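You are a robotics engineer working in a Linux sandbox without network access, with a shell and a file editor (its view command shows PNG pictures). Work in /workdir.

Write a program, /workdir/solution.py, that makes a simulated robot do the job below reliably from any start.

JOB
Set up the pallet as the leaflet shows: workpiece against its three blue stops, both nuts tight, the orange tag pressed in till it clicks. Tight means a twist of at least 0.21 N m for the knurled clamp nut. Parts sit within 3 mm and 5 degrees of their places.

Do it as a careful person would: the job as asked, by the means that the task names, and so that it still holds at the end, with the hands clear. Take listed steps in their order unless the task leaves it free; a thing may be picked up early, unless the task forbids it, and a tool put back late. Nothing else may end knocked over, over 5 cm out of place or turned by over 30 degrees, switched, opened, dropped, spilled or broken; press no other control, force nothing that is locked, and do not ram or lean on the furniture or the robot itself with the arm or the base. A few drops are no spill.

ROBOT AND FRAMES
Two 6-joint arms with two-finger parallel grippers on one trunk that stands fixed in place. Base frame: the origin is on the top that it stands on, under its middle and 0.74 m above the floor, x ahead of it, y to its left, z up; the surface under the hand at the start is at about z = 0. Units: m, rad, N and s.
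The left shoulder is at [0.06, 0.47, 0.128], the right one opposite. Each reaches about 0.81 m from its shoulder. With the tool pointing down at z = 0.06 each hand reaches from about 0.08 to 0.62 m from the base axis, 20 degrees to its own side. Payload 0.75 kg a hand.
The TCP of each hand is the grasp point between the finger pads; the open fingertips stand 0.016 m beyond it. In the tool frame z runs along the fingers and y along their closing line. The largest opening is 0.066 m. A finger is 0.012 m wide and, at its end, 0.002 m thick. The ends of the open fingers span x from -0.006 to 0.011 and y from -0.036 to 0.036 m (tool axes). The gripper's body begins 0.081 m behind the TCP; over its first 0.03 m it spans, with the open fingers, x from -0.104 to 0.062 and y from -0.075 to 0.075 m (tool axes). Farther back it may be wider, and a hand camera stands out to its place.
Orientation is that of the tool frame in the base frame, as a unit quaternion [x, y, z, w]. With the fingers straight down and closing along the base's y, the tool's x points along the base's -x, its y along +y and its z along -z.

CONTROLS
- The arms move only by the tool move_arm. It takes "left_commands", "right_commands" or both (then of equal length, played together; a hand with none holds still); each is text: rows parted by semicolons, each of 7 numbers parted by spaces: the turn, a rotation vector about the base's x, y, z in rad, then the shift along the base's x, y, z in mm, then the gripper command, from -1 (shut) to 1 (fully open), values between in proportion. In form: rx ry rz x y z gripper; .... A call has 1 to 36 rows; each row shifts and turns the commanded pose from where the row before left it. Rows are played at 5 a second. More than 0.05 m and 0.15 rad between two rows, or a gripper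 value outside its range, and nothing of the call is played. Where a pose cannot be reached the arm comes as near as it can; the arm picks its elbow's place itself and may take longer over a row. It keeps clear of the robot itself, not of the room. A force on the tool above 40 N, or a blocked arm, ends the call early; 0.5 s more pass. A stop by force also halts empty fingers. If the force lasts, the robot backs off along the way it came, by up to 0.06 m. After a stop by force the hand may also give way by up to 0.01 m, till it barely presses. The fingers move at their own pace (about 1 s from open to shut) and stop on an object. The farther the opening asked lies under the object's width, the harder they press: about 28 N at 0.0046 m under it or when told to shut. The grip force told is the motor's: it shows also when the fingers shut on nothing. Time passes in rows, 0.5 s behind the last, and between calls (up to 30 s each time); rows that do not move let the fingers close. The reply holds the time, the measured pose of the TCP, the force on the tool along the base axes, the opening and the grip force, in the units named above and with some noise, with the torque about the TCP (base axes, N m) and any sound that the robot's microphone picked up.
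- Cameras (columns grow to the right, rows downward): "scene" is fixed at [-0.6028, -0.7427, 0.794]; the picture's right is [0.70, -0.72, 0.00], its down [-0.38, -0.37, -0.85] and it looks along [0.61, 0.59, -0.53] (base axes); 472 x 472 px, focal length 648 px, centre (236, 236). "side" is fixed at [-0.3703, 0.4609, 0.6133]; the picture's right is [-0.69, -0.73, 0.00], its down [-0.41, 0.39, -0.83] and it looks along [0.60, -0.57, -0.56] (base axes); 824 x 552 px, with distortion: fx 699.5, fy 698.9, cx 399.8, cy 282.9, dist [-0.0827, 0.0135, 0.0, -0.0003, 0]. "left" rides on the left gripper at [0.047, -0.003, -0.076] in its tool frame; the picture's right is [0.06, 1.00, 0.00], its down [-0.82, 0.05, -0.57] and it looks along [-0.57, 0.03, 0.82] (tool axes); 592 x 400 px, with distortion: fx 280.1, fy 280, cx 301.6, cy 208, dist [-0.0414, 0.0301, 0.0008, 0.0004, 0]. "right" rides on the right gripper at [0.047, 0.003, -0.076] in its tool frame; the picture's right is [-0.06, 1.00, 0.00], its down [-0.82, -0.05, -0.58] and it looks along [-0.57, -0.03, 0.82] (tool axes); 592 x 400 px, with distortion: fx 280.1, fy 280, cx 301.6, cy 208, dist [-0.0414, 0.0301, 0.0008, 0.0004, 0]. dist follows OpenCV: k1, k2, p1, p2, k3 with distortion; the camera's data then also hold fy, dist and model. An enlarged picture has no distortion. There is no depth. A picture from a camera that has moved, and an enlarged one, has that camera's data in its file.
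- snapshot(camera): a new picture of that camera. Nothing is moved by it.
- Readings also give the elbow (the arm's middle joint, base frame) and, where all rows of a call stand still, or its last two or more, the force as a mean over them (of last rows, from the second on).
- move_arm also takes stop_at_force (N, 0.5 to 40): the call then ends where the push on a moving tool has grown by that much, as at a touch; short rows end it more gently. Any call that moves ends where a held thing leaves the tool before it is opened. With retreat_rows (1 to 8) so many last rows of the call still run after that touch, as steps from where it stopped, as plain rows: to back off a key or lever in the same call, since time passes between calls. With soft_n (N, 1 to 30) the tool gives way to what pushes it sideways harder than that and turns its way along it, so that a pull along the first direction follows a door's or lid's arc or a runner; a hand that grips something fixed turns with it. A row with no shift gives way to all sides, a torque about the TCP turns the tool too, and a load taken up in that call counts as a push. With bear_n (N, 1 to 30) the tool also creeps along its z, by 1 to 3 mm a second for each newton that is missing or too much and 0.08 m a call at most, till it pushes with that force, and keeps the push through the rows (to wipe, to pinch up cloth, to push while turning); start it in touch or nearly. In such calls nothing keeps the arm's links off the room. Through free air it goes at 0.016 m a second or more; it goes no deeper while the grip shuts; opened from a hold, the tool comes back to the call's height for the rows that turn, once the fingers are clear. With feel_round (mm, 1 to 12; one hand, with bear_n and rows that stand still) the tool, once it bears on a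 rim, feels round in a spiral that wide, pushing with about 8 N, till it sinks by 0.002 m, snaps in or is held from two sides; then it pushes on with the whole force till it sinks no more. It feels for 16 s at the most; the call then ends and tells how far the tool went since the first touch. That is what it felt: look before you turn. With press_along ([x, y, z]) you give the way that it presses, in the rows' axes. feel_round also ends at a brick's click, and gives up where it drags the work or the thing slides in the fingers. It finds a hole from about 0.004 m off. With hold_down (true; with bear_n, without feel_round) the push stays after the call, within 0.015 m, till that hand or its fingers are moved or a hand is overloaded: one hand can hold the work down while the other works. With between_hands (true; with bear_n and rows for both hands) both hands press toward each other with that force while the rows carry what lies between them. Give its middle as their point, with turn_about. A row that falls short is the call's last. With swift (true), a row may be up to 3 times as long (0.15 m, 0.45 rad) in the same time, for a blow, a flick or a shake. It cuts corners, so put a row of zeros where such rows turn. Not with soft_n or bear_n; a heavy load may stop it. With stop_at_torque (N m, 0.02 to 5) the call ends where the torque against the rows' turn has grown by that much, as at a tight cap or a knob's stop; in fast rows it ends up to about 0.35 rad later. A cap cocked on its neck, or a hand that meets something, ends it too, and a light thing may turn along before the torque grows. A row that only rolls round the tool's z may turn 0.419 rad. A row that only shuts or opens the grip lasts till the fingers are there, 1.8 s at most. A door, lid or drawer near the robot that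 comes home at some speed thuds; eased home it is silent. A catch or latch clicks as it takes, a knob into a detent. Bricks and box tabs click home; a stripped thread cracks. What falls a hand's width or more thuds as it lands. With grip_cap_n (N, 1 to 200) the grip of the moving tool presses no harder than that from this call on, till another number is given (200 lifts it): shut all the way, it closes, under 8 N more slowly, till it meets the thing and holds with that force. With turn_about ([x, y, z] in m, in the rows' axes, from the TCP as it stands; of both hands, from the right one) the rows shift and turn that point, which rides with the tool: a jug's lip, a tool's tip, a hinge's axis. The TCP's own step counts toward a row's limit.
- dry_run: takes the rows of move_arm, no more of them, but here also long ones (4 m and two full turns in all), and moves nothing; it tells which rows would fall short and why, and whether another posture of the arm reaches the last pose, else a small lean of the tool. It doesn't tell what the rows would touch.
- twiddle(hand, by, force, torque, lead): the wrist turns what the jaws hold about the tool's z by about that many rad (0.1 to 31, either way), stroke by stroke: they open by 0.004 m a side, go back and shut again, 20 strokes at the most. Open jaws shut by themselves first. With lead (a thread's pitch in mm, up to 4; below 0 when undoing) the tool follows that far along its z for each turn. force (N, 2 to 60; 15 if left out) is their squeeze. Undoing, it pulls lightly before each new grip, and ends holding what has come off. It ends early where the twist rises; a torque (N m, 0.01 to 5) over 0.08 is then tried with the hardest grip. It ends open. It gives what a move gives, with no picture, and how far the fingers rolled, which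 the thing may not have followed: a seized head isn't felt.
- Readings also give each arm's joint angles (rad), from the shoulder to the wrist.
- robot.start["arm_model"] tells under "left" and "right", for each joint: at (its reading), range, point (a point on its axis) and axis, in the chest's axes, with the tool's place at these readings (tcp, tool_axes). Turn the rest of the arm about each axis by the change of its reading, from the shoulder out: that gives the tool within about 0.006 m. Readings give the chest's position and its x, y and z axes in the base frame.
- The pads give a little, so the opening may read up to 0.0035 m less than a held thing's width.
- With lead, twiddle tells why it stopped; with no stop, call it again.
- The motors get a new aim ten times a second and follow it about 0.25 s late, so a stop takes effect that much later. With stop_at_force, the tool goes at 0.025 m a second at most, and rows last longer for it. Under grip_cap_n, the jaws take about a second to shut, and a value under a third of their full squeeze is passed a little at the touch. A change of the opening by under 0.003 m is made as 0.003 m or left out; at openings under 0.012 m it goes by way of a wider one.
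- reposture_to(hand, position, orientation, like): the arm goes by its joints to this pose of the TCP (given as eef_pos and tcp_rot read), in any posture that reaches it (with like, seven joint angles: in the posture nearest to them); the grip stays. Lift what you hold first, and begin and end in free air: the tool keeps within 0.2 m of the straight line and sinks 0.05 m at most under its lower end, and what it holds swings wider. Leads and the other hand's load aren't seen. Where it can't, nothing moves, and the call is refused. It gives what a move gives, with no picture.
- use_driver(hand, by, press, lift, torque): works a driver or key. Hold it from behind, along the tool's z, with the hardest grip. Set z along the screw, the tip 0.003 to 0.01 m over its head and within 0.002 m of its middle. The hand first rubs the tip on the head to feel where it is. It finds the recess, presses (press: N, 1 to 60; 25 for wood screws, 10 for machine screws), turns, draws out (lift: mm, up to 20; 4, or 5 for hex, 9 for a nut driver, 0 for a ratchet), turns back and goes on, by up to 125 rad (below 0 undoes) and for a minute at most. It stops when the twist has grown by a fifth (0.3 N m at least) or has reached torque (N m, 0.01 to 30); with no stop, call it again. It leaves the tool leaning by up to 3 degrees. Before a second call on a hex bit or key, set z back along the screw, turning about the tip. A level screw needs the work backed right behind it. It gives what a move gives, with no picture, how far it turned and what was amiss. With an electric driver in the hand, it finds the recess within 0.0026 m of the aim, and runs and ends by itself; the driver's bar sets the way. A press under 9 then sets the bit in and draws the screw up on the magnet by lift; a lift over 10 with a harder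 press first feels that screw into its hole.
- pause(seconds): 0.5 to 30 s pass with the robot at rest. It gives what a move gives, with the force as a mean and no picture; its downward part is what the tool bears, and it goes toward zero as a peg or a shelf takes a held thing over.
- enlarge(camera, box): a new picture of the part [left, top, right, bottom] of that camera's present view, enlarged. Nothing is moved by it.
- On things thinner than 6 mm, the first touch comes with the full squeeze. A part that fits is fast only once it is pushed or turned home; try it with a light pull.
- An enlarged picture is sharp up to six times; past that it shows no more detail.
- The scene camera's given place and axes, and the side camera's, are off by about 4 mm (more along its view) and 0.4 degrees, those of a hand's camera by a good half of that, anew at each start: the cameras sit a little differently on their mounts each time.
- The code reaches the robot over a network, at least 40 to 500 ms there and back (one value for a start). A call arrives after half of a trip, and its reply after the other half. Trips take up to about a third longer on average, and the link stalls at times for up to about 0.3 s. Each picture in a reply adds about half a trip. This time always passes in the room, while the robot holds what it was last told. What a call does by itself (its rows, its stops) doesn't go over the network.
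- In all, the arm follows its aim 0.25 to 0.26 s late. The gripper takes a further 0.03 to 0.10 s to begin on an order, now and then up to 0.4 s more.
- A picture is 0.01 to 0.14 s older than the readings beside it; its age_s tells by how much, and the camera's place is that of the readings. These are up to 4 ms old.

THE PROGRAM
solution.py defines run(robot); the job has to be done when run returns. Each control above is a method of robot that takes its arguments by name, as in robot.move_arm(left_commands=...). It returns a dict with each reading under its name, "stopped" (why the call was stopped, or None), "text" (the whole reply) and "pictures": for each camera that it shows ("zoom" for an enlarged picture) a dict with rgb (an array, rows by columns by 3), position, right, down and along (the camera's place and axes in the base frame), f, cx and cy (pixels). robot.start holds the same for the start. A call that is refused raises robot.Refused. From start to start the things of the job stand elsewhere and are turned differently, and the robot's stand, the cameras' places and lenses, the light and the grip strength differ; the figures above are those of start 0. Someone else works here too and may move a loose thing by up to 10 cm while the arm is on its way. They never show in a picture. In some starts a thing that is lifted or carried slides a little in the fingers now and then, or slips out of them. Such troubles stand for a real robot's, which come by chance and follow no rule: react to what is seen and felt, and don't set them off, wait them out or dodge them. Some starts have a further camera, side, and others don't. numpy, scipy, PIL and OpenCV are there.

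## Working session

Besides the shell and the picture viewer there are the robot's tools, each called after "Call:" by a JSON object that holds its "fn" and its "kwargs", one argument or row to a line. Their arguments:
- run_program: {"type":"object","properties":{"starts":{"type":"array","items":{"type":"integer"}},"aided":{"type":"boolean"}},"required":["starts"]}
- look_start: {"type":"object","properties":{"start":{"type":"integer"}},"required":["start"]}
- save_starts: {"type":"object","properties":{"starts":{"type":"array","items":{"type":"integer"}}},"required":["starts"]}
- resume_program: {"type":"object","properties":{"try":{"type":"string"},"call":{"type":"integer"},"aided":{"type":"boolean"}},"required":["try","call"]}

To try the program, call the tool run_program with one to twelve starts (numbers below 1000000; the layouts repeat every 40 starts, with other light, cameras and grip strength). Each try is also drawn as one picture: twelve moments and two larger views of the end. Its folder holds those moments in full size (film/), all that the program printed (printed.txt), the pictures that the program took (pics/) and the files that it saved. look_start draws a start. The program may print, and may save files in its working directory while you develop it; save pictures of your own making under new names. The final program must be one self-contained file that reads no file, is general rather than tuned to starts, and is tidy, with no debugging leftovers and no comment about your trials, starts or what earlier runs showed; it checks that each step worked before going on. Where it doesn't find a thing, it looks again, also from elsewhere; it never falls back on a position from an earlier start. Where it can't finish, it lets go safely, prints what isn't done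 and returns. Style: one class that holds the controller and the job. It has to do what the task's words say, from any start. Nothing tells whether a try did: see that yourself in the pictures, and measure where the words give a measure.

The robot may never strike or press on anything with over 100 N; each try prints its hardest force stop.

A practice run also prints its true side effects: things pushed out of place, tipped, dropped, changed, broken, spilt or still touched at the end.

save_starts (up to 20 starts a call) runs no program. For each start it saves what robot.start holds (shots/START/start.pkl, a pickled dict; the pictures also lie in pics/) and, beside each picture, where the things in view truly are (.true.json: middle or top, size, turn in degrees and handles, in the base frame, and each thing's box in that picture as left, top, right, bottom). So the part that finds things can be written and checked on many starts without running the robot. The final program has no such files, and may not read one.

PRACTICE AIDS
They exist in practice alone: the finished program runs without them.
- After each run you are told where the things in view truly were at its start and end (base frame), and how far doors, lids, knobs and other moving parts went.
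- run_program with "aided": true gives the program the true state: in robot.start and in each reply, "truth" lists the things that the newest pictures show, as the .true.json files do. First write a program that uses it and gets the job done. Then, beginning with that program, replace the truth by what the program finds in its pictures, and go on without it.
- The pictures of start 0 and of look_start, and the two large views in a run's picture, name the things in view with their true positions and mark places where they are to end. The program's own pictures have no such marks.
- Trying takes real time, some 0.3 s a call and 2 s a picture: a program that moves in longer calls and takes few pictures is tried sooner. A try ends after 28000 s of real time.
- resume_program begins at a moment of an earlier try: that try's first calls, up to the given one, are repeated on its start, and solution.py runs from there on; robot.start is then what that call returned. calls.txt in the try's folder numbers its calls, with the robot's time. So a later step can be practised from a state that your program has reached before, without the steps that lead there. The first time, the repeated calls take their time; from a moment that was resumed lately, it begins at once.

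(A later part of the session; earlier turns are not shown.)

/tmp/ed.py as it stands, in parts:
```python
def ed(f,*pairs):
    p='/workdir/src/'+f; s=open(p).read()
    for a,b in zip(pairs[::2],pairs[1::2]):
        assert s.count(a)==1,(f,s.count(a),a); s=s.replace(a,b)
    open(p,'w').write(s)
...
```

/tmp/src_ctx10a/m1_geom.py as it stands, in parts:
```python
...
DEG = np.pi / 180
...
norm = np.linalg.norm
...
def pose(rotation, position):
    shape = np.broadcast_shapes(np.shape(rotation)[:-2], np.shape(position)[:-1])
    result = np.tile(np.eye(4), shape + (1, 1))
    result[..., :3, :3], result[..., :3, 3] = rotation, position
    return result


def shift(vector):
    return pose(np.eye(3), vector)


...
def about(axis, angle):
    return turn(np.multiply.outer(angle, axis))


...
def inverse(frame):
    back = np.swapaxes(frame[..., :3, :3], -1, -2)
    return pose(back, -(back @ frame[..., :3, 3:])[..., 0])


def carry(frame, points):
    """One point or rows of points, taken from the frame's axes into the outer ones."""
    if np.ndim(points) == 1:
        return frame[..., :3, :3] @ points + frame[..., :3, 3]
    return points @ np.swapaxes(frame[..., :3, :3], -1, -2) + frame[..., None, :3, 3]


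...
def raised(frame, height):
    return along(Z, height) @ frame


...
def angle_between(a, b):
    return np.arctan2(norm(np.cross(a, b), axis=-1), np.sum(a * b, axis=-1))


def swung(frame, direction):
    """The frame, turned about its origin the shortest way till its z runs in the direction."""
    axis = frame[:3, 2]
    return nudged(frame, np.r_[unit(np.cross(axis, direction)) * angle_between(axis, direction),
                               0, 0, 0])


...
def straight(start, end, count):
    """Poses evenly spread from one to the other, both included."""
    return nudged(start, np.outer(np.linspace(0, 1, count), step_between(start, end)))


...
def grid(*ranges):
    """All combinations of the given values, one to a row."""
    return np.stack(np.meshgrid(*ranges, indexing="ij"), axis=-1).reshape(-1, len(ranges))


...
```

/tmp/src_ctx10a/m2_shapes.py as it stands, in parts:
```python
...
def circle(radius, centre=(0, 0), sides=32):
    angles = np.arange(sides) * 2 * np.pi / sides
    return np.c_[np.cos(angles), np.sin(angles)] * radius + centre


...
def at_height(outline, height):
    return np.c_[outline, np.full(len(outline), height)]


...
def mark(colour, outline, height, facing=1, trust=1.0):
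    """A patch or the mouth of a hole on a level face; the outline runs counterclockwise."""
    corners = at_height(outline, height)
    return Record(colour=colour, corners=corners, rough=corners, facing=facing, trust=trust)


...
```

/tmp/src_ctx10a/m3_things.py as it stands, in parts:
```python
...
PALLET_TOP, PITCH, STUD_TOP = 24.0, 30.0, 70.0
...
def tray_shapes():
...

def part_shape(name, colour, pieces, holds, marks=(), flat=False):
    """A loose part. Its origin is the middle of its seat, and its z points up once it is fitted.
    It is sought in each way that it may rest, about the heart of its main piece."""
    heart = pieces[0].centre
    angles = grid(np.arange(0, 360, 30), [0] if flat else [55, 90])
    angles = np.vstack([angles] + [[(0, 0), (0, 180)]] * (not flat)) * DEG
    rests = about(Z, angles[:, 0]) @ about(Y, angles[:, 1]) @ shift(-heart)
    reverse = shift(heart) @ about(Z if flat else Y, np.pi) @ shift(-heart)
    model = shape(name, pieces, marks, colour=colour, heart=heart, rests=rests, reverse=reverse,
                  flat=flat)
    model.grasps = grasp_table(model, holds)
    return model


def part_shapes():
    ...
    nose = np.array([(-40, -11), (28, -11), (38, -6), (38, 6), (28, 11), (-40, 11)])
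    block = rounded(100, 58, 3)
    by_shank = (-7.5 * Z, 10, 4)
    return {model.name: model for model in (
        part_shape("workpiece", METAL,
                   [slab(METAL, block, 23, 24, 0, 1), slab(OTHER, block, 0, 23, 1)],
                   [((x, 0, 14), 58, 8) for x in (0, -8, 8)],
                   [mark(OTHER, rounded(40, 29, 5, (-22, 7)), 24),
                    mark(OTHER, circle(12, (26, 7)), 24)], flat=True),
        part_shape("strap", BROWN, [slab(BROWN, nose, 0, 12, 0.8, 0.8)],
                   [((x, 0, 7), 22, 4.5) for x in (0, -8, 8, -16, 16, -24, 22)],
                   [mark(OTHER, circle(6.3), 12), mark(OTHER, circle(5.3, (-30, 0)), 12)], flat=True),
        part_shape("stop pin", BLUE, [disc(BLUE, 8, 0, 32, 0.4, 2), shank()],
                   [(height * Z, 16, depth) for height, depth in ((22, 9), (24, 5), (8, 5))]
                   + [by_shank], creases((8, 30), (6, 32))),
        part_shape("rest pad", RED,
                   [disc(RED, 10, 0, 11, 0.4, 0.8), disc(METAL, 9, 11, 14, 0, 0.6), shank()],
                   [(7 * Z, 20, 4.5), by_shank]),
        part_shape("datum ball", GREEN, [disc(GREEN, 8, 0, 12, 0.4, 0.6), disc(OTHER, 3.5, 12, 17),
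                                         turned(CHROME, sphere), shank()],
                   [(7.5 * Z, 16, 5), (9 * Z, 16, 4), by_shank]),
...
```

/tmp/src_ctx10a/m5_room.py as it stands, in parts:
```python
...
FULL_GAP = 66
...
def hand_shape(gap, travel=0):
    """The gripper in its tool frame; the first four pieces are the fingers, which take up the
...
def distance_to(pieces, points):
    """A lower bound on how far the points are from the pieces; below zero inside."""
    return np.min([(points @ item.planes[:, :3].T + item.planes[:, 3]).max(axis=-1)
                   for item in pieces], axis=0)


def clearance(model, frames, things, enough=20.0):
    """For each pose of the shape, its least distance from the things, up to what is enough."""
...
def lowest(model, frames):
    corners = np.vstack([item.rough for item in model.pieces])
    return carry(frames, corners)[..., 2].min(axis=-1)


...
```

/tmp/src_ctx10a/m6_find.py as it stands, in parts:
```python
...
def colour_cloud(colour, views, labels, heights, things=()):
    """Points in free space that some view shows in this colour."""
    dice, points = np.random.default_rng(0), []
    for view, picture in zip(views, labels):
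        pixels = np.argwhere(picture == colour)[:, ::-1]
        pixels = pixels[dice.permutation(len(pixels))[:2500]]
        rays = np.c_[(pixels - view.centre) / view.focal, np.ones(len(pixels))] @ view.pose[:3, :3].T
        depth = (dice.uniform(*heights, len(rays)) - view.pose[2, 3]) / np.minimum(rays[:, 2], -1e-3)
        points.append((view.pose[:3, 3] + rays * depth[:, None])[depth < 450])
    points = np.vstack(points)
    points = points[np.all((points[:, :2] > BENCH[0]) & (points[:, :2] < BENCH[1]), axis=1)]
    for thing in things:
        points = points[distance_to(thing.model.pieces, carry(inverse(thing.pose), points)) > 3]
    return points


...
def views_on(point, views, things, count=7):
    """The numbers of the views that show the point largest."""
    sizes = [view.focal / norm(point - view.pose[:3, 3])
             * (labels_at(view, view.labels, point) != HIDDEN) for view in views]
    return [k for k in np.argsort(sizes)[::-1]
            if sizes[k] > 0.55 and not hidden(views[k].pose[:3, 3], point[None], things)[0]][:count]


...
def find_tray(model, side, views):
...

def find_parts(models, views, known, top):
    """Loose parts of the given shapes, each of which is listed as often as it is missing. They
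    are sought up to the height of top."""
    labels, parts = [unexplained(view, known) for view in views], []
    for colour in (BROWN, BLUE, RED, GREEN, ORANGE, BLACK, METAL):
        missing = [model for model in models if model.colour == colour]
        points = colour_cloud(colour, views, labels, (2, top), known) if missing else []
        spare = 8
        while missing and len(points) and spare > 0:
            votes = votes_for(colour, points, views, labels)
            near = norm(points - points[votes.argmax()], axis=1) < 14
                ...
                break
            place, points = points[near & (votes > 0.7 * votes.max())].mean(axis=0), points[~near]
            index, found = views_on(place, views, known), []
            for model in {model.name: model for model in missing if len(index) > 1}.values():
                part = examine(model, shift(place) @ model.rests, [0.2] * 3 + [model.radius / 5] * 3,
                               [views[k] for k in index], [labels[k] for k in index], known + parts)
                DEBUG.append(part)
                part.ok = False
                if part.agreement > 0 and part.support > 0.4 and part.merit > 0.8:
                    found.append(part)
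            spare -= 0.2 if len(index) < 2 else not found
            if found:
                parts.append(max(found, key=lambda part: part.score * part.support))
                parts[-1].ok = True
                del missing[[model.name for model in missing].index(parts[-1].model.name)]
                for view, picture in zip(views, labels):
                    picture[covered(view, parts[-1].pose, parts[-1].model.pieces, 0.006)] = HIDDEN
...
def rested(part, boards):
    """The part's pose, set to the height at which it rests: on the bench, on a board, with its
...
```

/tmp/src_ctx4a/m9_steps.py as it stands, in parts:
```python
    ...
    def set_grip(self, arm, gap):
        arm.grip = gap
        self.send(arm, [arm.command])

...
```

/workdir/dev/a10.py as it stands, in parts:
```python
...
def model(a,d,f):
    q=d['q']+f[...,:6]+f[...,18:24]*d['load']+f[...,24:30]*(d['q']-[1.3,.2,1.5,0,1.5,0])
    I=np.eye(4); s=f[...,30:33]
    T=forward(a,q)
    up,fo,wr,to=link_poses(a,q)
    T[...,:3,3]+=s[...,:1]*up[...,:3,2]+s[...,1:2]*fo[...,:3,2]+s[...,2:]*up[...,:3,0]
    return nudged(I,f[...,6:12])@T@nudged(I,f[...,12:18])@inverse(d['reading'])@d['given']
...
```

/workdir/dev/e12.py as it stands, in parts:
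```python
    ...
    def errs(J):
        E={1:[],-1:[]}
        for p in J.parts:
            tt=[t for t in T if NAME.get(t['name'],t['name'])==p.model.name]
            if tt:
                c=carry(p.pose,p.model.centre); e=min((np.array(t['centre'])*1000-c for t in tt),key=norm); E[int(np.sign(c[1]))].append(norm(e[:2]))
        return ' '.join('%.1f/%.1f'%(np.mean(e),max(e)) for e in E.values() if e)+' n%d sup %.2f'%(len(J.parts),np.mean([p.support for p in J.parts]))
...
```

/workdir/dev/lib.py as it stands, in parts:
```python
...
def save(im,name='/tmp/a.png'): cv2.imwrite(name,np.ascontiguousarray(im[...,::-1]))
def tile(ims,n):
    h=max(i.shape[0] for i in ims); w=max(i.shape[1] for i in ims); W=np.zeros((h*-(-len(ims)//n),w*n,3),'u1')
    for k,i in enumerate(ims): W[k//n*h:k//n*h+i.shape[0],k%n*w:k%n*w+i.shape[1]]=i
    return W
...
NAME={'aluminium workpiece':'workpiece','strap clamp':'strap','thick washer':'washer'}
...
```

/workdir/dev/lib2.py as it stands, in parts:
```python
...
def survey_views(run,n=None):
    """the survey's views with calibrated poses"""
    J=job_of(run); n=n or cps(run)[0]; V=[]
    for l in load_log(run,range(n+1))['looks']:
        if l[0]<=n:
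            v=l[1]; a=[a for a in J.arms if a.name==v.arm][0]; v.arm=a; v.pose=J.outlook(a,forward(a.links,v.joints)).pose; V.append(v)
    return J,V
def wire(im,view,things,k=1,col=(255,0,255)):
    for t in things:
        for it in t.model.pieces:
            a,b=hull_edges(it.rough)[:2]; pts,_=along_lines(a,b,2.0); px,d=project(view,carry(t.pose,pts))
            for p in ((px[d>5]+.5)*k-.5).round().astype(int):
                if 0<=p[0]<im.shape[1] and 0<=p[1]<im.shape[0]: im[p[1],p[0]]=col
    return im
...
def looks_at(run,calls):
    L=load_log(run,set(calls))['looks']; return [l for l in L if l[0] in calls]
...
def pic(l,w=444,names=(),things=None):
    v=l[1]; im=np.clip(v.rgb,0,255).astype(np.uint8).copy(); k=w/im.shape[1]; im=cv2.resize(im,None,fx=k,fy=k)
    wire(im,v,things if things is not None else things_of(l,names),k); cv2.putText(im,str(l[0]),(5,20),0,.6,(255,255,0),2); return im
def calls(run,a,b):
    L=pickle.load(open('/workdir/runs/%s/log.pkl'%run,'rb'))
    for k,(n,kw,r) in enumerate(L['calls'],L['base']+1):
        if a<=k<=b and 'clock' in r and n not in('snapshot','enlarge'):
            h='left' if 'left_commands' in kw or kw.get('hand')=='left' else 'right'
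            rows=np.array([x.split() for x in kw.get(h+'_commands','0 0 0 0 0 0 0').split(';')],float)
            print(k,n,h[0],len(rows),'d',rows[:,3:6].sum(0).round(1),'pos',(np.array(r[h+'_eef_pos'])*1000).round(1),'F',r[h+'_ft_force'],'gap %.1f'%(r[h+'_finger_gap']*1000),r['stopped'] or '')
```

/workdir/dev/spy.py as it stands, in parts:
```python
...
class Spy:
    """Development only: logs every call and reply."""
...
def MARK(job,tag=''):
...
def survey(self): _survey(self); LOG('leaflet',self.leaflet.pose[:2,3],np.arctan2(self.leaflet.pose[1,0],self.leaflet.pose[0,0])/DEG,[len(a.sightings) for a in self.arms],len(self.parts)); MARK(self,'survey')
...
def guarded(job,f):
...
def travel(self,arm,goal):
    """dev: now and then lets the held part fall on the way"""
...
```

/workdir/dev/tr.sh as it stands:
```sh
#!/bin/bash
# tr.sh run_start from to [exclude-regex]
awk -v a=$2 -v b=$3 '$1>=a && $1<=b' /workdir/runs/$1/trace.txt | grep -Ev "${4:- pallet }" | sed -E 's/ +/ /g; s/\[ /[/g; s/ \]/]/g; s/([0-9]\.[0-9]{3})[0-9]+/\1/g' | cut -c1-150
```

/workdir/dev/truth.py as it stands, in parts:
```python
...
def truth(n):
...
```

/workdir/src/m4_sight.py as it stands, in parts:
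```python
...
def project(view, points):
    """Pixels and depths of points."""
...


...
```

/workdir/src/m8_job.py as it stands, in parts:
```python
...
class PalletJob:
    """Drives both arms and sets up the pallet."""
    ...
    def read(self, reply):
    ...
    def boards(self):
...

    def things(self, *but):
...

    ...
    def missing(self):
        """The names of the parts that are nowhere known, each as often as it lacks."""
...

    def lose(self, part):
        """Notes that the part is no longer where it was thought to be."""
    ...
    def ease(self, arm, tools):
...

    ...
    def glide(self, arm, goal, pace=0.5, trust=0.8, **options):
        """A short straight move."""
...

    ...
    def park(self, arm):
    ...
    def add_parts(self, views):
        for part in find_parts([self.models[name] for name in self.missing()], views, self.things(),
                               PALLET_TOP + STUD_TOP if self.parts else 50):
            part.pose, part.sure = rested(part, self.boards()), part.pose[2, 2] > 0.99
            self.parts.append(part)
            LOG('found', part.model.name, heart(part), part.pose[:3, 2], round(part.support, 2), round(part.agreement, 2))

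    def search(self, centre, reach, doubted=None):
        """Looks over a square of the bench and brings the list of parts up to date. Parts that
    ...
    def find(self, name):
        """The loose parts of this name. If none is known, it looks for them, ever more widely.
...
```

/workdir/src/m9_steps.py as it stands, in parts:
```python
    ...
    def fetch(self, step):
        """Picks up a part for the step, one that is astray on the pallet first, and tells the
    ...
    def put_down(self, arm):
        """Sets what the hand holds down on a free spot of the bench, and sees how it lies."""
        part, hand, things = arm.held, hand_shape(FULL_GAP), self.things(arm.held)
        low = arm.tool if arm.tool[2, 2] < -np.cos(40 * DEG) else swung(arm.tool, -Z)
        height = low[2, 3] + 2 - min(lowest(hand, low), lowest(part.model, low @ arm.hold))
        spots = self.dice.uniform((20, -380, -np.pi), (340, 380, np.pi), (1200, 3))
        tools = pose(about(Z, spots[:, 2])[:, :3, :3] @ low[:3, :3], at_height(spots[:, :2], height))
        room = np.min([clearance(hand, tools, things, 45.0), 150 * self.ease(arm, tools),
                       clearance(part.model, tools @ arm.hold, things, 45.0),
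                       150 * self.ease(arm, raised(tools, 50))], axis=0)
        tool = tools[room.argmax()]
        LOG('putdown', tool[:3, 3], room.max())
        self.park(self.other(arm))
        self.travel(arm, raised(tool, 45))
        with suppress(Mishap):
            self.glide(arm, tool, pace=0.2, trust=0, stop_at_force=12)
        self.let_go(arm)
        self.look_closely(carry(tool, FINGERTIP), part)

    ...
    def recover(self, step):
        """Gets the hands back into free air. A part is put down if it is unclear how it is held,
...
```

View /tmp/a.png

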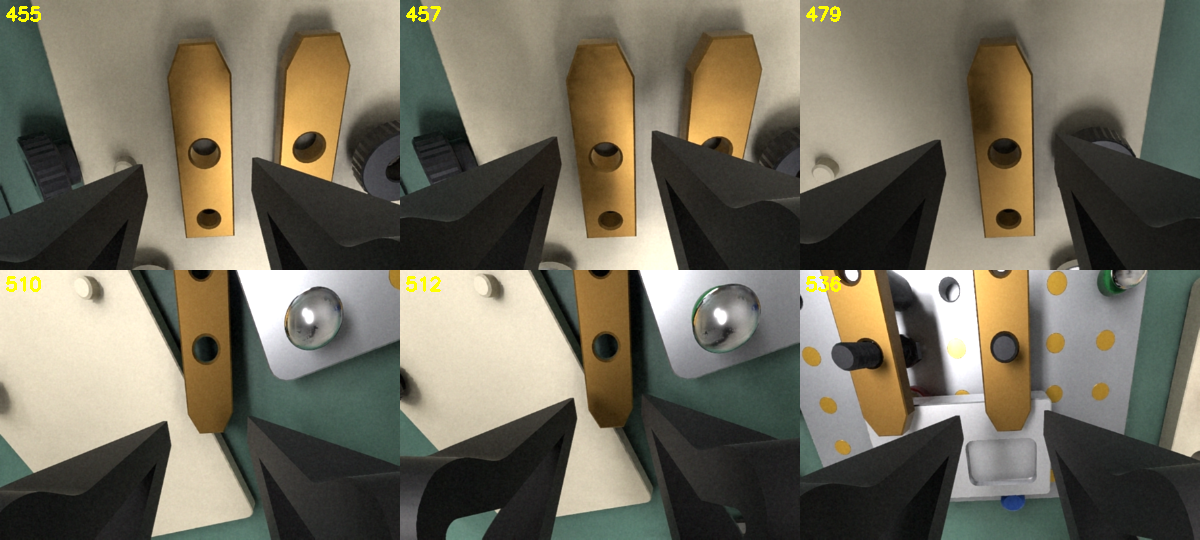

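```bash
cd /workdir && grep "washer" runs/038_start78/trace.txt | sed -E 's/ +/ /g' | cut -c1-130 | head -24; echo; dev/tr.sh 038_start71 835 915; echo; dev/tr.sh 038_start79 545 562; echo; dev/tr.sh 038_start71 290 302
```

```text
52 t97 found washer [ 82.71 -194.78 25.75] [-0. -0. 1.] 0.73 0.69
52 t97 found washer [ 331.28 -208.98 3.34] [-0.28 0.55 0.79] 0.41 0.68
468 t735 refit washer 0.71 0.87 51 [-0. -0. -0. 0.14 -0.09 -0.03]
470 t737 refit washer 0.79 0.83 50 [-0. -0. 0. -0.18 -0.13 -0.12]
474 t743 grip right washer 26 24.2 38.00339977614997
489 t763 peck washer [-0.96 -0.91 -6.66] [0.8, 3.9, 2.0]
491 t764 refit washer 0.95 0.54 31 [-0.12 -0.43 -0. 0.05 -0. 0.03]
495 t768 refit washer 0.78 0.73 47 [-0.19 0.07 -0. -0.15 0.17 0.55]
495 t768 misfit washer [-0.07 -0.19 0. -0.17 -0.14 0.55]
495 t768 CP done washer
495 t768 lost washer [ 331.28 -208.98 3.34]
495 t768 CP mishap no way to take what looks like a washer
510 t797 found washer [ 322.88 -203.4 4.75] [-0. -0. 1.] 0.47 0.62
510 t797 lost washer [ 322.88 -203.4 4.75]
510 t797 CP mishap no way to take what looks like a washer
524 t826 fallen washer False [ 206.52 -126.53 28.23] [-0. 0.01 1. ] 0.32 199
561 t895 fallen washer False [144.93 -7.75 64.17] [-0.01 0.02 1. ] 0.37 198
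623 t1029 found washer [ 64.75 -297.21 25.75] [ 0. -0. 1.] 0.82 0.22
627 t1042 refit washer 0.62 0.85 50 [-0.01 -0. -0. 0.47 -0.14 -0.06]
629 t1044 refit washer 0.66 0.87 50 [-0.01 -0. -0. -0.1 -0. -0.27]
632 t1048 grip right washer 26 24.8 38.006276747060554
651 t1072 peck washer [-0.1 -0.5 -5.88] [0.9, 2.4, 1.6]
653 t1073 refit washer 0.89 0.78 32 [-0.63 0.9 -0. -0.17 0.05 -0.52]
657 t1077 refit washer 0.82 0.59 47 [-0.88 0.24 -0. 0.11 -0.06 0.75]

843 t1391 refit nut 0.85 0.76 109 [-0.26 0.1 -0.01 0.09 0.18 -0.01]
843 t1391 misfit nut [-0.1 -0.26 -0.01 -0.18 0.1 0.28]
848 t1400 !! stopped in row 7 (left hand): the torque grew by the amount asked; the commanded pose is now the measured one
848 t1400 snug stopped in row 7 (left hand): the torque grew by the amount asked; the commanded pose is now the measured one
849 t1401 twist 0.18 0.648 [-0.39 0.41 -0.32] [-0.3, 0.7, 2.1] 27.4
850 t1403 twist 0.33 0.554 [-0.29 0.2 -0.32] [-0.1, 1.0, -0.2] 27.4
851 t1404 twist 0.36 0.453 [-0.91 0.89 -0.28] [-0.7, 1.1, 1.3] 27.7
855 t1407 refit nut 0.7 0.8 108 [0.87 0.31 -0. 0.03 -0.2 -0.86]
855 t1407 misfit nut [-0.3 0.87 -0.01 0.2 0.03 -0.86]
855 t1407 CP done nut
863 t1431 lost tag [105.57 80.24 9.8]
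875 t1452 found tag [108.31 73.3 9.85] [0.04 -1. 0.] 0.59 0.59
883 t1472 lost tag [108.31 73.3 9.85]
883 t1472 found tag [109.28 75.25 11.86] [0.22 -0.63 0.74] 0.42 0.63
883 t1472 choice left inf [[0.81 0.15 -0.56] [-9. -1.14 10.73]] [[0. -0.24 -0.97] [109.18 79.59 20.66]]
886 t1482 refit tag 0.2 0.76 136 [-0. -0.01 -0.01 -0.43 0.67 -0.04]
886 t1482 lost tag [109.28 75.25 11.86]
886 t1482 CP mishap the tag is not where it was
901 t1516 found tag [107.79 78.68 9.72] [0.13 0.36 -0.92] 0.41 0.59
909 t1536 lost tag [107.79 78.68 9.72]
909 t1536 found tag [108.38 75.27 9.83] [0.03 -1. 0.] 0.71 0.56
909 t1536 choice left 13.5 [[-0.7 -0.7 0.17] [8.6 8.6 -7.61]] [[-0.07 -0.18 -0.98] [108.84 89.9 21.96]]
912 t1546 refit tag 0.75 0.79 96 [-0.01 0. 0.82 0.01 -0.43 -0.28]
914 t1548 refit tag 0.67 0.83 86 [-0. -0. -0.31 -0.37 0.03 0.07]

546 t936 peck washer [-0.25 -0.8 -8.48] [0.5, 1.7, 1.0]
548 t938 refit washer 0.87 0.41 31 [-0.2 -0.14 -0. 0.02 0. -0.05]
548 t938 down [0.07 0.52 4.41] 0.594 [0.5, 1.9, -1.1]
552 t941 refit washer 0.75 0.71 47 [-0.13 0.51 -0. -0.03 0.08 0.9]
552 t941 misfit washer [-0.51 -0.14 -0. -0.08 -0.03 0.91]
552 t941 CP done washer
552 t941 choice right 2.9 [[-0. 0. -1.] [-1.93 0.52 22.]] [[-0. -0. -1.] [175.35 -220.41 35.]]
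555 t949 refit nut 0.86 0.3 108 [-0.01 0.01 -0.02 -0.08 -0.33 -1.43]
557 t951 refit nut 0.83 0.53 109 [-0.01 0.01 -0.01 -0. 0.07 -0.25]
561 t958 CP mishap something is in the way of the right hand

292 t530 refit datum ball 0.75 0.57 83 [-0.01 -0.03 0. 0.31 0.13 -0.59]
294 t532 refit datum ball 0.77 0.64 63 [0. -0.02 0. 0.13 0.91 -1.29]
297 t537 grip left datum ball 16 14.8 24.906
301 t539 hold [5.45 -0.01 20.43] [-0.34 0. -0.94] [0. 0. 0. 0. 0. 0.]
301 t539 CP mishap the datum ball is not to be made out in the fingers
```

```bash
cd /workdir && cat > /tmp/a.py <<'E'
exec(open('/workdir/dev/lib2.py').read())
calls('038_start79',553,570)
run='038_start78'; J,V=survey_views(run); print(J.leaflet.pose[:3,3],J.leaflet.pose[:2,0])
p=np.array([331,-209,3.]); k=views_on(p,V,[])[:3]; ims=[]
for i in k:
    im=np.clip(V[i].rgb,0,255).astype(np.uint8).copy(); wire(im,V[i],[J.leaflet]); cv2.circle(im,tuple(project(V[i],p)[0].astype(int).tolist()),12,(255,255,0)); ims.append(cv2.resize(im,(400,270)))
ims+=[pic(l,400) for l in looks_at('038_start79',[555,557])]
save(tile(ims,3))
E
rm -f /tmp/a.png; python3 /tmp/a.py
```

```text
553 move_arm r 1 d [0. 0. 0.] pos [114.8  -7.2 123.1] F [0.5, 0.3, -1.9] gap 45.3 
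554 move_arm r 16 d [  64.4 -213.4  -60.1] pos [ 175.1 -215.4   80.9] F [0.1, 0.3, 1.0] gap 45.3 
556 move_arm r 6 d [  1.1  -2.8 -28. ] pos [ 176.3 -218.    53.4] F [-0.1, -0.3, 0.9] gap 45.3 
558 move_arm r 5 d [ -0.1  -0.2 -20.6] pos [ 176.2 -218.8   34.2] F [0.1, -0.7, 10.2] gap 45.6 
559 move_arm r 3 d [-2.6  1.7 -1.1] pos [ 176.2 -218.9   34.2] F [1.1, -2.7, 11.8] gap 45.3 
560 move_arm r 3 d [-0.   0.5 -0.8] pos [ 176.2 -218.9   34.2] F [-0.6, -3.7, 14.6] gap 45.3 
561 move_arm r 3 d [-0.   0.5 -0.8] pos [ 176.2 -218.9   34.1] F [-1.5, -5.3, 19.1] gap 45.3 
562 pause r 1 d [0. 0. 0.] pos [ 176.2 -218.8   34.1] F [-0.8, -4.8, 18.6] gap 45.3 
563 move_arm r 7 d [ 1.5  4.1 53.1] pos [ 174.9 -217.5   74.3] F [0.7, -0.1, -1.4] gap 45.3 
564 move_arm r 12 d [ 217.8 -115.9  235.1] pos [ 395.7 -325.6  313.6] F [-0.7, 0.2, -0.7] gap 45.3 
565 move_arm r 1 d [0. 0. 0.] pos [ 395.3 -326.3  314.1] F [-2.4, -0.1, -1.9] gap 41.5 
566 move_arm r 24 d [-223.7  109.6 -236.8] pos [ 170.8 -220.3   78.3] F [1.0, 2.1, -0.6] gap 41.5 
568 move_arm r 6 d [  4.1  -1.1 -29.9] pos [ 173.  -218.3   52.7] F [0.3, 0.8, 1.9] gap 41.5 
570 move_arm r 5 d [  0.   -1.5 -19.7] pos [ 172.8 -220.7   33.8] F [0.2, -0.2, 0.7] gap 41.5 
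[325.85  25.79   0.  ] [ 1.   -0.05]
```

View /tmp/a.png

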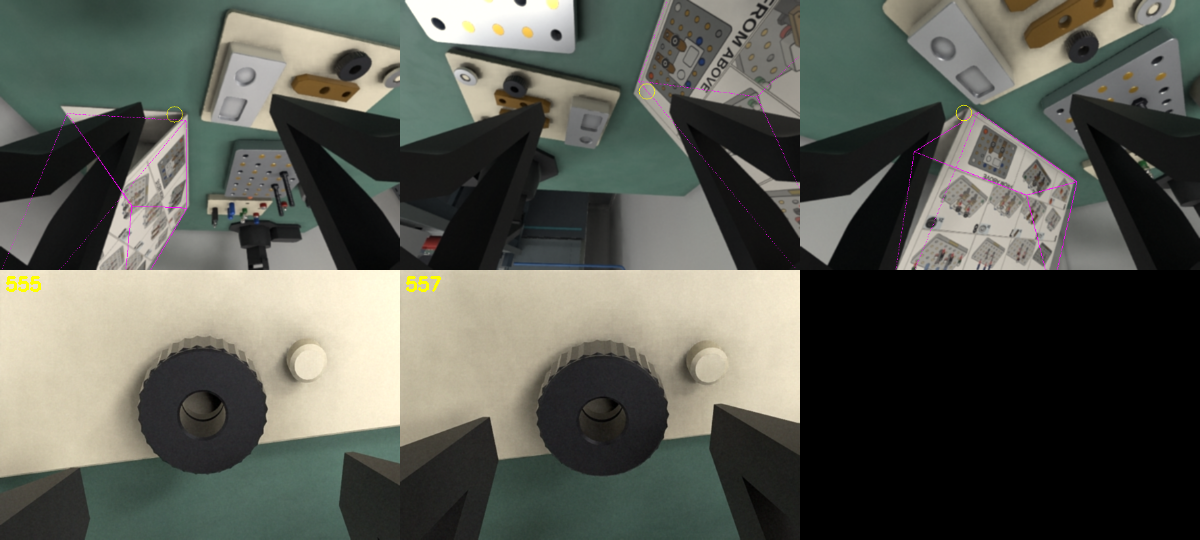

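```bash
cd /workdir && cat > /tmp/e.py <<'E'
exec(open('dev/ed.py').read())
ed('m6_find.py','''        points = points[distance_to(thing.model.pieces, carry(inverse(thing.pose), points)) > 3]
''','''        margin = 20 if thing.model.name == "leaflet" and colour == METAL else 3
        points = points[distance_to(thing.model.pieces, carry(inverse(thing.pose), points)) > margin]
''',
'''def find_parts(models, views, known, top):
    """Loose parts of the given shapes, each of which is listed as often as it is missing. They
    are sought up to the height of top."""''','''def find_parts(models, views, known, top, support):
    """Loose parts of the given shapes, each of which is listed as often as it is missing. They
    are sought up to the height of top, and must have this much support."""''',
'part.support > 0.4 and part.merit','part.support > support and part.merit')
ed('m8_job.py','''        for part in find_parts([self.models[name] for name in self.missing()], views, self.things(),
                               PALLET_TOP + STUD_TOP if self.parts else 50):
            part.pose, part.sure = rested(part, self.boards()), part.pose[2, 2] > 0.99
            self.parts.append(part)
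            LOG(''','''        """Adds the missing parts that the views show, the clearest ones first."""
        top = PALLET_TOP + STUD_TOP if self.parts else 50
        for support in (0.6, 0.4):
            models = [self.models[name] for name in self.missing()]
            for part in find_parts(models, views, self.things(), top, support):
                part.pose, part.sure = rested(part, self.boards()), part.pose[2, 2] > 0.99
                self.parts.append(part)
                LOG(''')
E
python3 /tmp/e.py; cat > dev/resurvey.py <<'E'
exec(open('/workdir/dev/lib2.py').read())
def LOG(*a): pass
def check(run):
    J,V=survey_views(run); s=int(run.split('start')[1]); J.parts=[]; J.trays=[t for t in (find_tray(m,k,V) for m,k in zip(tray_shapes(),(1,-1))) if t]; t0=time.time(); J.add_parts(V); T=truth(s%40); errs=[]
    for p in J.parts:
        tt=[t for t in T if NAME.get(t['name'],t['name'])==p.model.name]
        if tt:
            c=carry(p.pose,p.model.centre); t=min(tt,key=lambda t:norm(np.array(t['centre'])*1000-c))
            e=norm(np.array(t['centre'])*1000-c); tl=angle_between(p.pose[:3,2],Z)/DEG
            if e>7 or abs(tl-t['tilt'])>12: errs.append('%s e%.0f tilt %.0f/%.0f s%.2f'%(p.model.name,e,tl,t['tilt'],p.support))
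    print(run,len(J.trays),J.missing(),errs,'%.0fs'%(time.time()-t0),flush=True)
for r in sys.argv[1:]: check(r)
E
(python3 dev/resurvey.py $(ls runs | grep '^038_') > /tmp/o1 2>&1 &  python3 dev/resurvey.py $(ls runs | grep '^036_') > /tmp/o2 2>&1; wait); cat /tmp/o1 /tmp/o2
```

```text
038_start67 2 [] [] 11s
038_start68 2 [] [] 8s
038_start69 2 [] [] 8s
038_start70 2 [] [] 7s
038_start71 2 [] [] 10s
038_start73 2 [] [] 8s
038_start74 2 [] ['heel post e8 tilt 0/0 s0.89'] 9s
038_start75 2 [] ['strap e7 tilt 0/0 s0.83', 'strap e8 tilt 0/0 s0.88', 'workpiece e9 tilt 0/0 s0.82', 'washer e8 tilt 0/0 s0.74'] 7s
038_start76 2 [] [] 7s
038_start77 2 [] [] 9s
038_start78 2 [] [] 9s
038_start79 2 [] [] 9s
Traceback (most recent call last):
  File "/workdir/dev/resurvey.py", line 12, in <module>
    for r in sys.argv[1:]: check(r)
                           ~~~~~^^^
  File "/workdir/dev/resurvey.py", line 4, in check
    J,V=survey_views(run); s=int(run.split('start')[1]); J.parts=[]; J.trays=[t for t in (find_tray(m,k,V) for m,k in zip(tray_shapes(),(1,-1))) if t]; t0=time.time(); J.add_parts(V); T=truth(s%40); errs=[]
                                                                                                                                                                        ~~~~~~~~~~~^^^
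  File "/workdir/solution.py", line 1478, in add_parts
    """Looks over a square of the bench and brings the list of parts up to date. Parts that
                    ^^^^^^^^^^^^^^^^^^^^^^^^^^^^^^^^^^^^^^^^^^^^^^^^^^^^^^
  File "/workdir/solution.py", line 1061, in find_parts
    points = colour_cloud(colour, views, labels, (2, top), known) if missing else []
                 ^^^^^^^^^^^^^^^^^^^^^^^^
  File "/workdir/solution.py", line 1016, in unexplained
    labels[covered(view, thing.pose, pieces, 0.006)] = HIDDEN
    
AttributeError: 'types.SimpleNamespace' object has no attribute 'flat'
```

```bash
cd /workdir && cat > /tmp/a.py <<'E'
import glob,re,collections
C=collections.Counter(); n=0; per=collections.Counter()
for f in sorted(glob.glob('runs/03[3568]_start*/trace.txt')):
    L=open(f).read().split('\n'); n+=1; k0=0
    for k,l in enumerate(L):
        if 'CP mishap' in l and 'left the tool' in l:
            k0+=1
            lost=next((x for x in L[k:k+4] if ' lost ' in x),None)
            if not lost: print(f[5:17],'?',L[k+1][:80]); continue
            name=re.search(r'lost (.*?) \[',lost)[1]; C[name]+=1
            fo=next((x for x in L[k:] if 'found '+name in x),'')
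            prev=[x.split()[2] for x in L[k-4:k]]
            print(f[5:17],name,re.sub(r'\s+',' ',lost.split(name)[1]),re.sub(r'\s+',' ',fo.split(name)[1] if fo else ''),prev[-2])
    per[k0]+=1
print(n,C,per)
E
python3 /tmp/a.py | sed -E 's/([0-9])\.[0-9]{2} /\1 /g' | cut -c1-140
```

```text
033_start1/t ? 120 t207 choice left 10.3 [[ 0.    0 -0.98] [-0.   -3 17.98]] [[ -0   0
033_start1/t ? 511 t909 found rest pad [354   6   9.89] [ 0 -1.    0.01] 0 0.71
033_start11/ ? 135 t282 found rest pad [ 55 -12  29.06] [-0. -0.  1.] 0 0.48
033_start17/ ? 230 t414 found rest pad [ 369 -246    9.83] [-0  0 -0.01] 0 0.31
033_start4/t ? 138 t282 found rest pad [ 30.5  127   8.5 ] [-0.  0. -1.] 0 0.67
033_start4/t ? 298 t621 found stop pin [294 221   7.84] [ 0  0 -0.01] 0 0.85
033_start4/t ? 327 t674 found stop pin [299 206   8.08] [ 0  1.   -0.01] 0 0.86
033_start7/t ? 115 t231 found rest pad [109 175  31.7 ] [-0  0  0.2 ] 0.8 0.6
033_start7/t ? 633 t1045 found heel post [214  83  25.02] [-0 -0.7   0.71] 0 0.6
035_start12/ rest pad  [ 32.6 177 91.44]  [ 31 176 8.5 ] [ 0. 0. -1.] 0 0 grip
035_start12/ datum ball  [152 178 109.65]  [222 173.4 29.11] [ 0 -0 0.04] 0 0 grip
035_start13/ stop pin  [214.7 104 103.51]  [211 143 49. ] [ 0. -0. 1.] 0 0 placing
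035_start13/ datum ball  [149 176 67.32]  [121 183 31.06] [ 0 -0 -0.13] 0 0 grip
035_start3/t strap  [ 158. -283 104.1 ]  [ 158.8 -282 19.01] [0. 0. 1.] 0 0 grip
036_start12/ datum ball  [151 221 65.29]  [152 221 27. ] [-0. -0. 1.] 0 0.5 grip
036_start12/ strap  [ 165 -148 111.68]  [ 180 -237 19.01] [0. 0. 1.] 0 0 placing
036_start19/ workpiece  [ 238 -259 119.86]  [ 237 -260 36.51] [-0. 0. 1.] 0 0 grip
036_start24/ rest pad  [179 -40 97.39]  [298 -7 17.5 ] [0. 0. 1.] 0.8 0 pallet
036_start26/ nut  [ 98 -201 107.43]  [ 60 -253 25. ] [0. 0. 1.] 0 0 placing
038_start69/ heel post  [265 184 77.8 ]  [266 183.8 40. ] [-0. -0. 1.] 0 0.2 grip
038_start70/ rest pad  [ 63 152 94.46]  [ 23 164 9.93] [1. 0. 0.] 0 0 handover
038_start70/ heel post  [243 175 77.94]  [243 175.2 40. ] [ 0. -0. 1.] 0 0.3 grip
038_start70/ strap  [143 -65 127.67]  [ 197 -175 13.05] [-0 0 0.96] 0 0 placing
038_start71/ stop pin  [201 7 119.7 ]  [204 38 52. ] [-0. -0. 1.] 0 0 placing
038_start71/ heel post  [272 216 71.03]  [272 216 31. ] [ 0. -0. 1.] 0 0 grip
038_start73/ datum ball  [155.9 116 99.21]  [142 146 28.95] [-0 -0 -0. ] 0 0 placing
038_start74/ heel post  [233 247 79.14]  [234 245 40. ] [-0. -0. 1.] 0 0 grip
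038_start74/ nut  [ 129 -108 121.63]  [ 178 -136 38.89] [-0 -0 0. ] 0 0 placing
038_start74/ nut  [ 177 -133 136.93]  [ 167 -138 36. ] [0. 0. 1.] 0 0 handover
038_start75/ datum ball  [129 154 84.26]  [156 170 28.86] [ 0 -0.9 0. ] 0 0 placing
038_start77/ strap  [ 113 -237 103.1 ]  [ 114 -239 19.01] [0. 0. 1.] 0 0 grip
48 Counter({'datum ball': 5, 'strap': 4, 'heel post': 4, 'rest pad': 3, 'nut': 3, 'stop pin': 2, 'workpiece': 1}) Counter({0: 29, 1: 10, 2: 
```

```bash
cd /workdir && cat > /tmp/e.py <<'E'
exec(open('dev/ed.py').read())
ed('m3_things.py','def part_shape(name, colour, pieces, holds, marks=(), flat=False):','def part_shape(name, colour, pieces, holds, marks=(), flat=False, tilts=(55, 90)):',
'grid(np.arange(0, 360, 30), [0] if flat else [55, 90])','grid(np.arange(0, 360, 30), tilts)',
'about(Y, angles[:, 1]) @ shift(-heart)','about(X, angles[:, 1]) @ shift(-heart)',
'mark(OTHER, circle(12, (26, 7)), 24)], flat=True),','mark(OTHER, circle(12, (26, 7)), 24)], flat=True, tilts=[0]),',
'''mark(OTHER, circle(5.3, (-30, 0)), 12)], flat=True),''','''mark(OTHER, circle(5.3, (-30, 0)), 12)],
                   flat=True, tilts=(0, 90)),''')
ed('m9_steps.py','''        """Sets what the hand holds down on a free spot of the bench, and sees how it lies."""
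        part, hand, things = arm.held, hand_shape(FULL_GAP), self.things(arm.held)
        low = arm.tool if arm.tool[2, 2] < -np.cos(40 * DEG) else swung(arm.tool, -Z)
''','''        """Sets what the hand holds down on a free spot of the bench, and sees how it lies. A flat
        part is turned halfway to level, so that it topples if it stood on its edge."""
        part, things = arm.held, self.things(arm.held)
        hand = hand_shape(min(round(arm.width) + 20, FULL_GAP))
        low = arm.tool if arm.tool[2, 2] < -np.cos(40 * DEG) else swung(arm.tool, -Z)
        if part.model.flat:
            held = low @ arm.hold
            low = straight(held, swung(held, np.copysign(Z, held[2, 2])), 3)[1] @ inverse(arm.hold)
''')
E
python3 /tmp/e.py; cat > dev/t_drop.py <<'E'
def droptest(job):
    job.survey()
    st=[s for s in job.steps if s.name=='strap'][0]; dice=np.random.default_rng(int(job.arms[0].links.offsets[0]*1e6)%1000)
    for s in job.steps[:[s is st for s in job.steps].index(True)]: s.done=True
    for rep in range(4):
        arm=None
        for t in range(4):
            try: arm=job.fetch(st); break
            except Mishap as e: MARK(job,'mishap '+str(e)); st.tries+=1; job.recover(st)
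        st.tries=0
        if arm is None: return
        MARK(job,'done strap')
        if rep==3: job.put_down(arm); return
        part=arm.held; hand=hand_shape(FULL_GAP)
        n=6000; sp=dice.uniform((20,-420,-np.pi),(330,-150,np.pi),(n,3))
        P=shift(at_height(sp[:,:2],0))@about(Z,sp[:,2])@about(X,dice.choice([-1,1],n)*dice.uniform(68,80)*DEG); T=P@inverse(arm.hold)
        T=raised(T,6-lowest(hand,T)); room=np.min([clearance(hand,T,job.things(part),45.),150*job.ease(arm,T),150*job.ease(arm,raised(T,50)),clearance(part.model,shift(at_height(sp[:,:2],10)),job.things(part),45.)],axis=0)
        T=T[room.argmax()]; LOG('DROP strap',(T@arm.hold)[:3,3],room.max())
        try:
            job.travel(arm,raised(T,45)); job.glide(arm,T); job.set_grip(arm,40); job.lose(part); job.glide(arm,raised(arm.tool,60)); job.park(arm)
        except Mishap as e: MARK(job,'mishap '+str(e)); job.recover(st); continue
        keep=[p for p in job.parts if p.model.name=='strap']
        job.find('strap'); new=[p for p in job.parts if p.model.name=='strap' and all(p is not k for k in keep)]
        if not new: LOG('NOTFOUND'); return
        for k in keep: job.steps[[s.name for s in job.steps].index('strap')+1].part=k
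def run(robot):
    job=PalletJob(Spy(robot)); guarded(job,lambda:droptest(job))
E
dev/mk.sh dev/spy.py dev/t_drop.py
```

```text
(no output)
```

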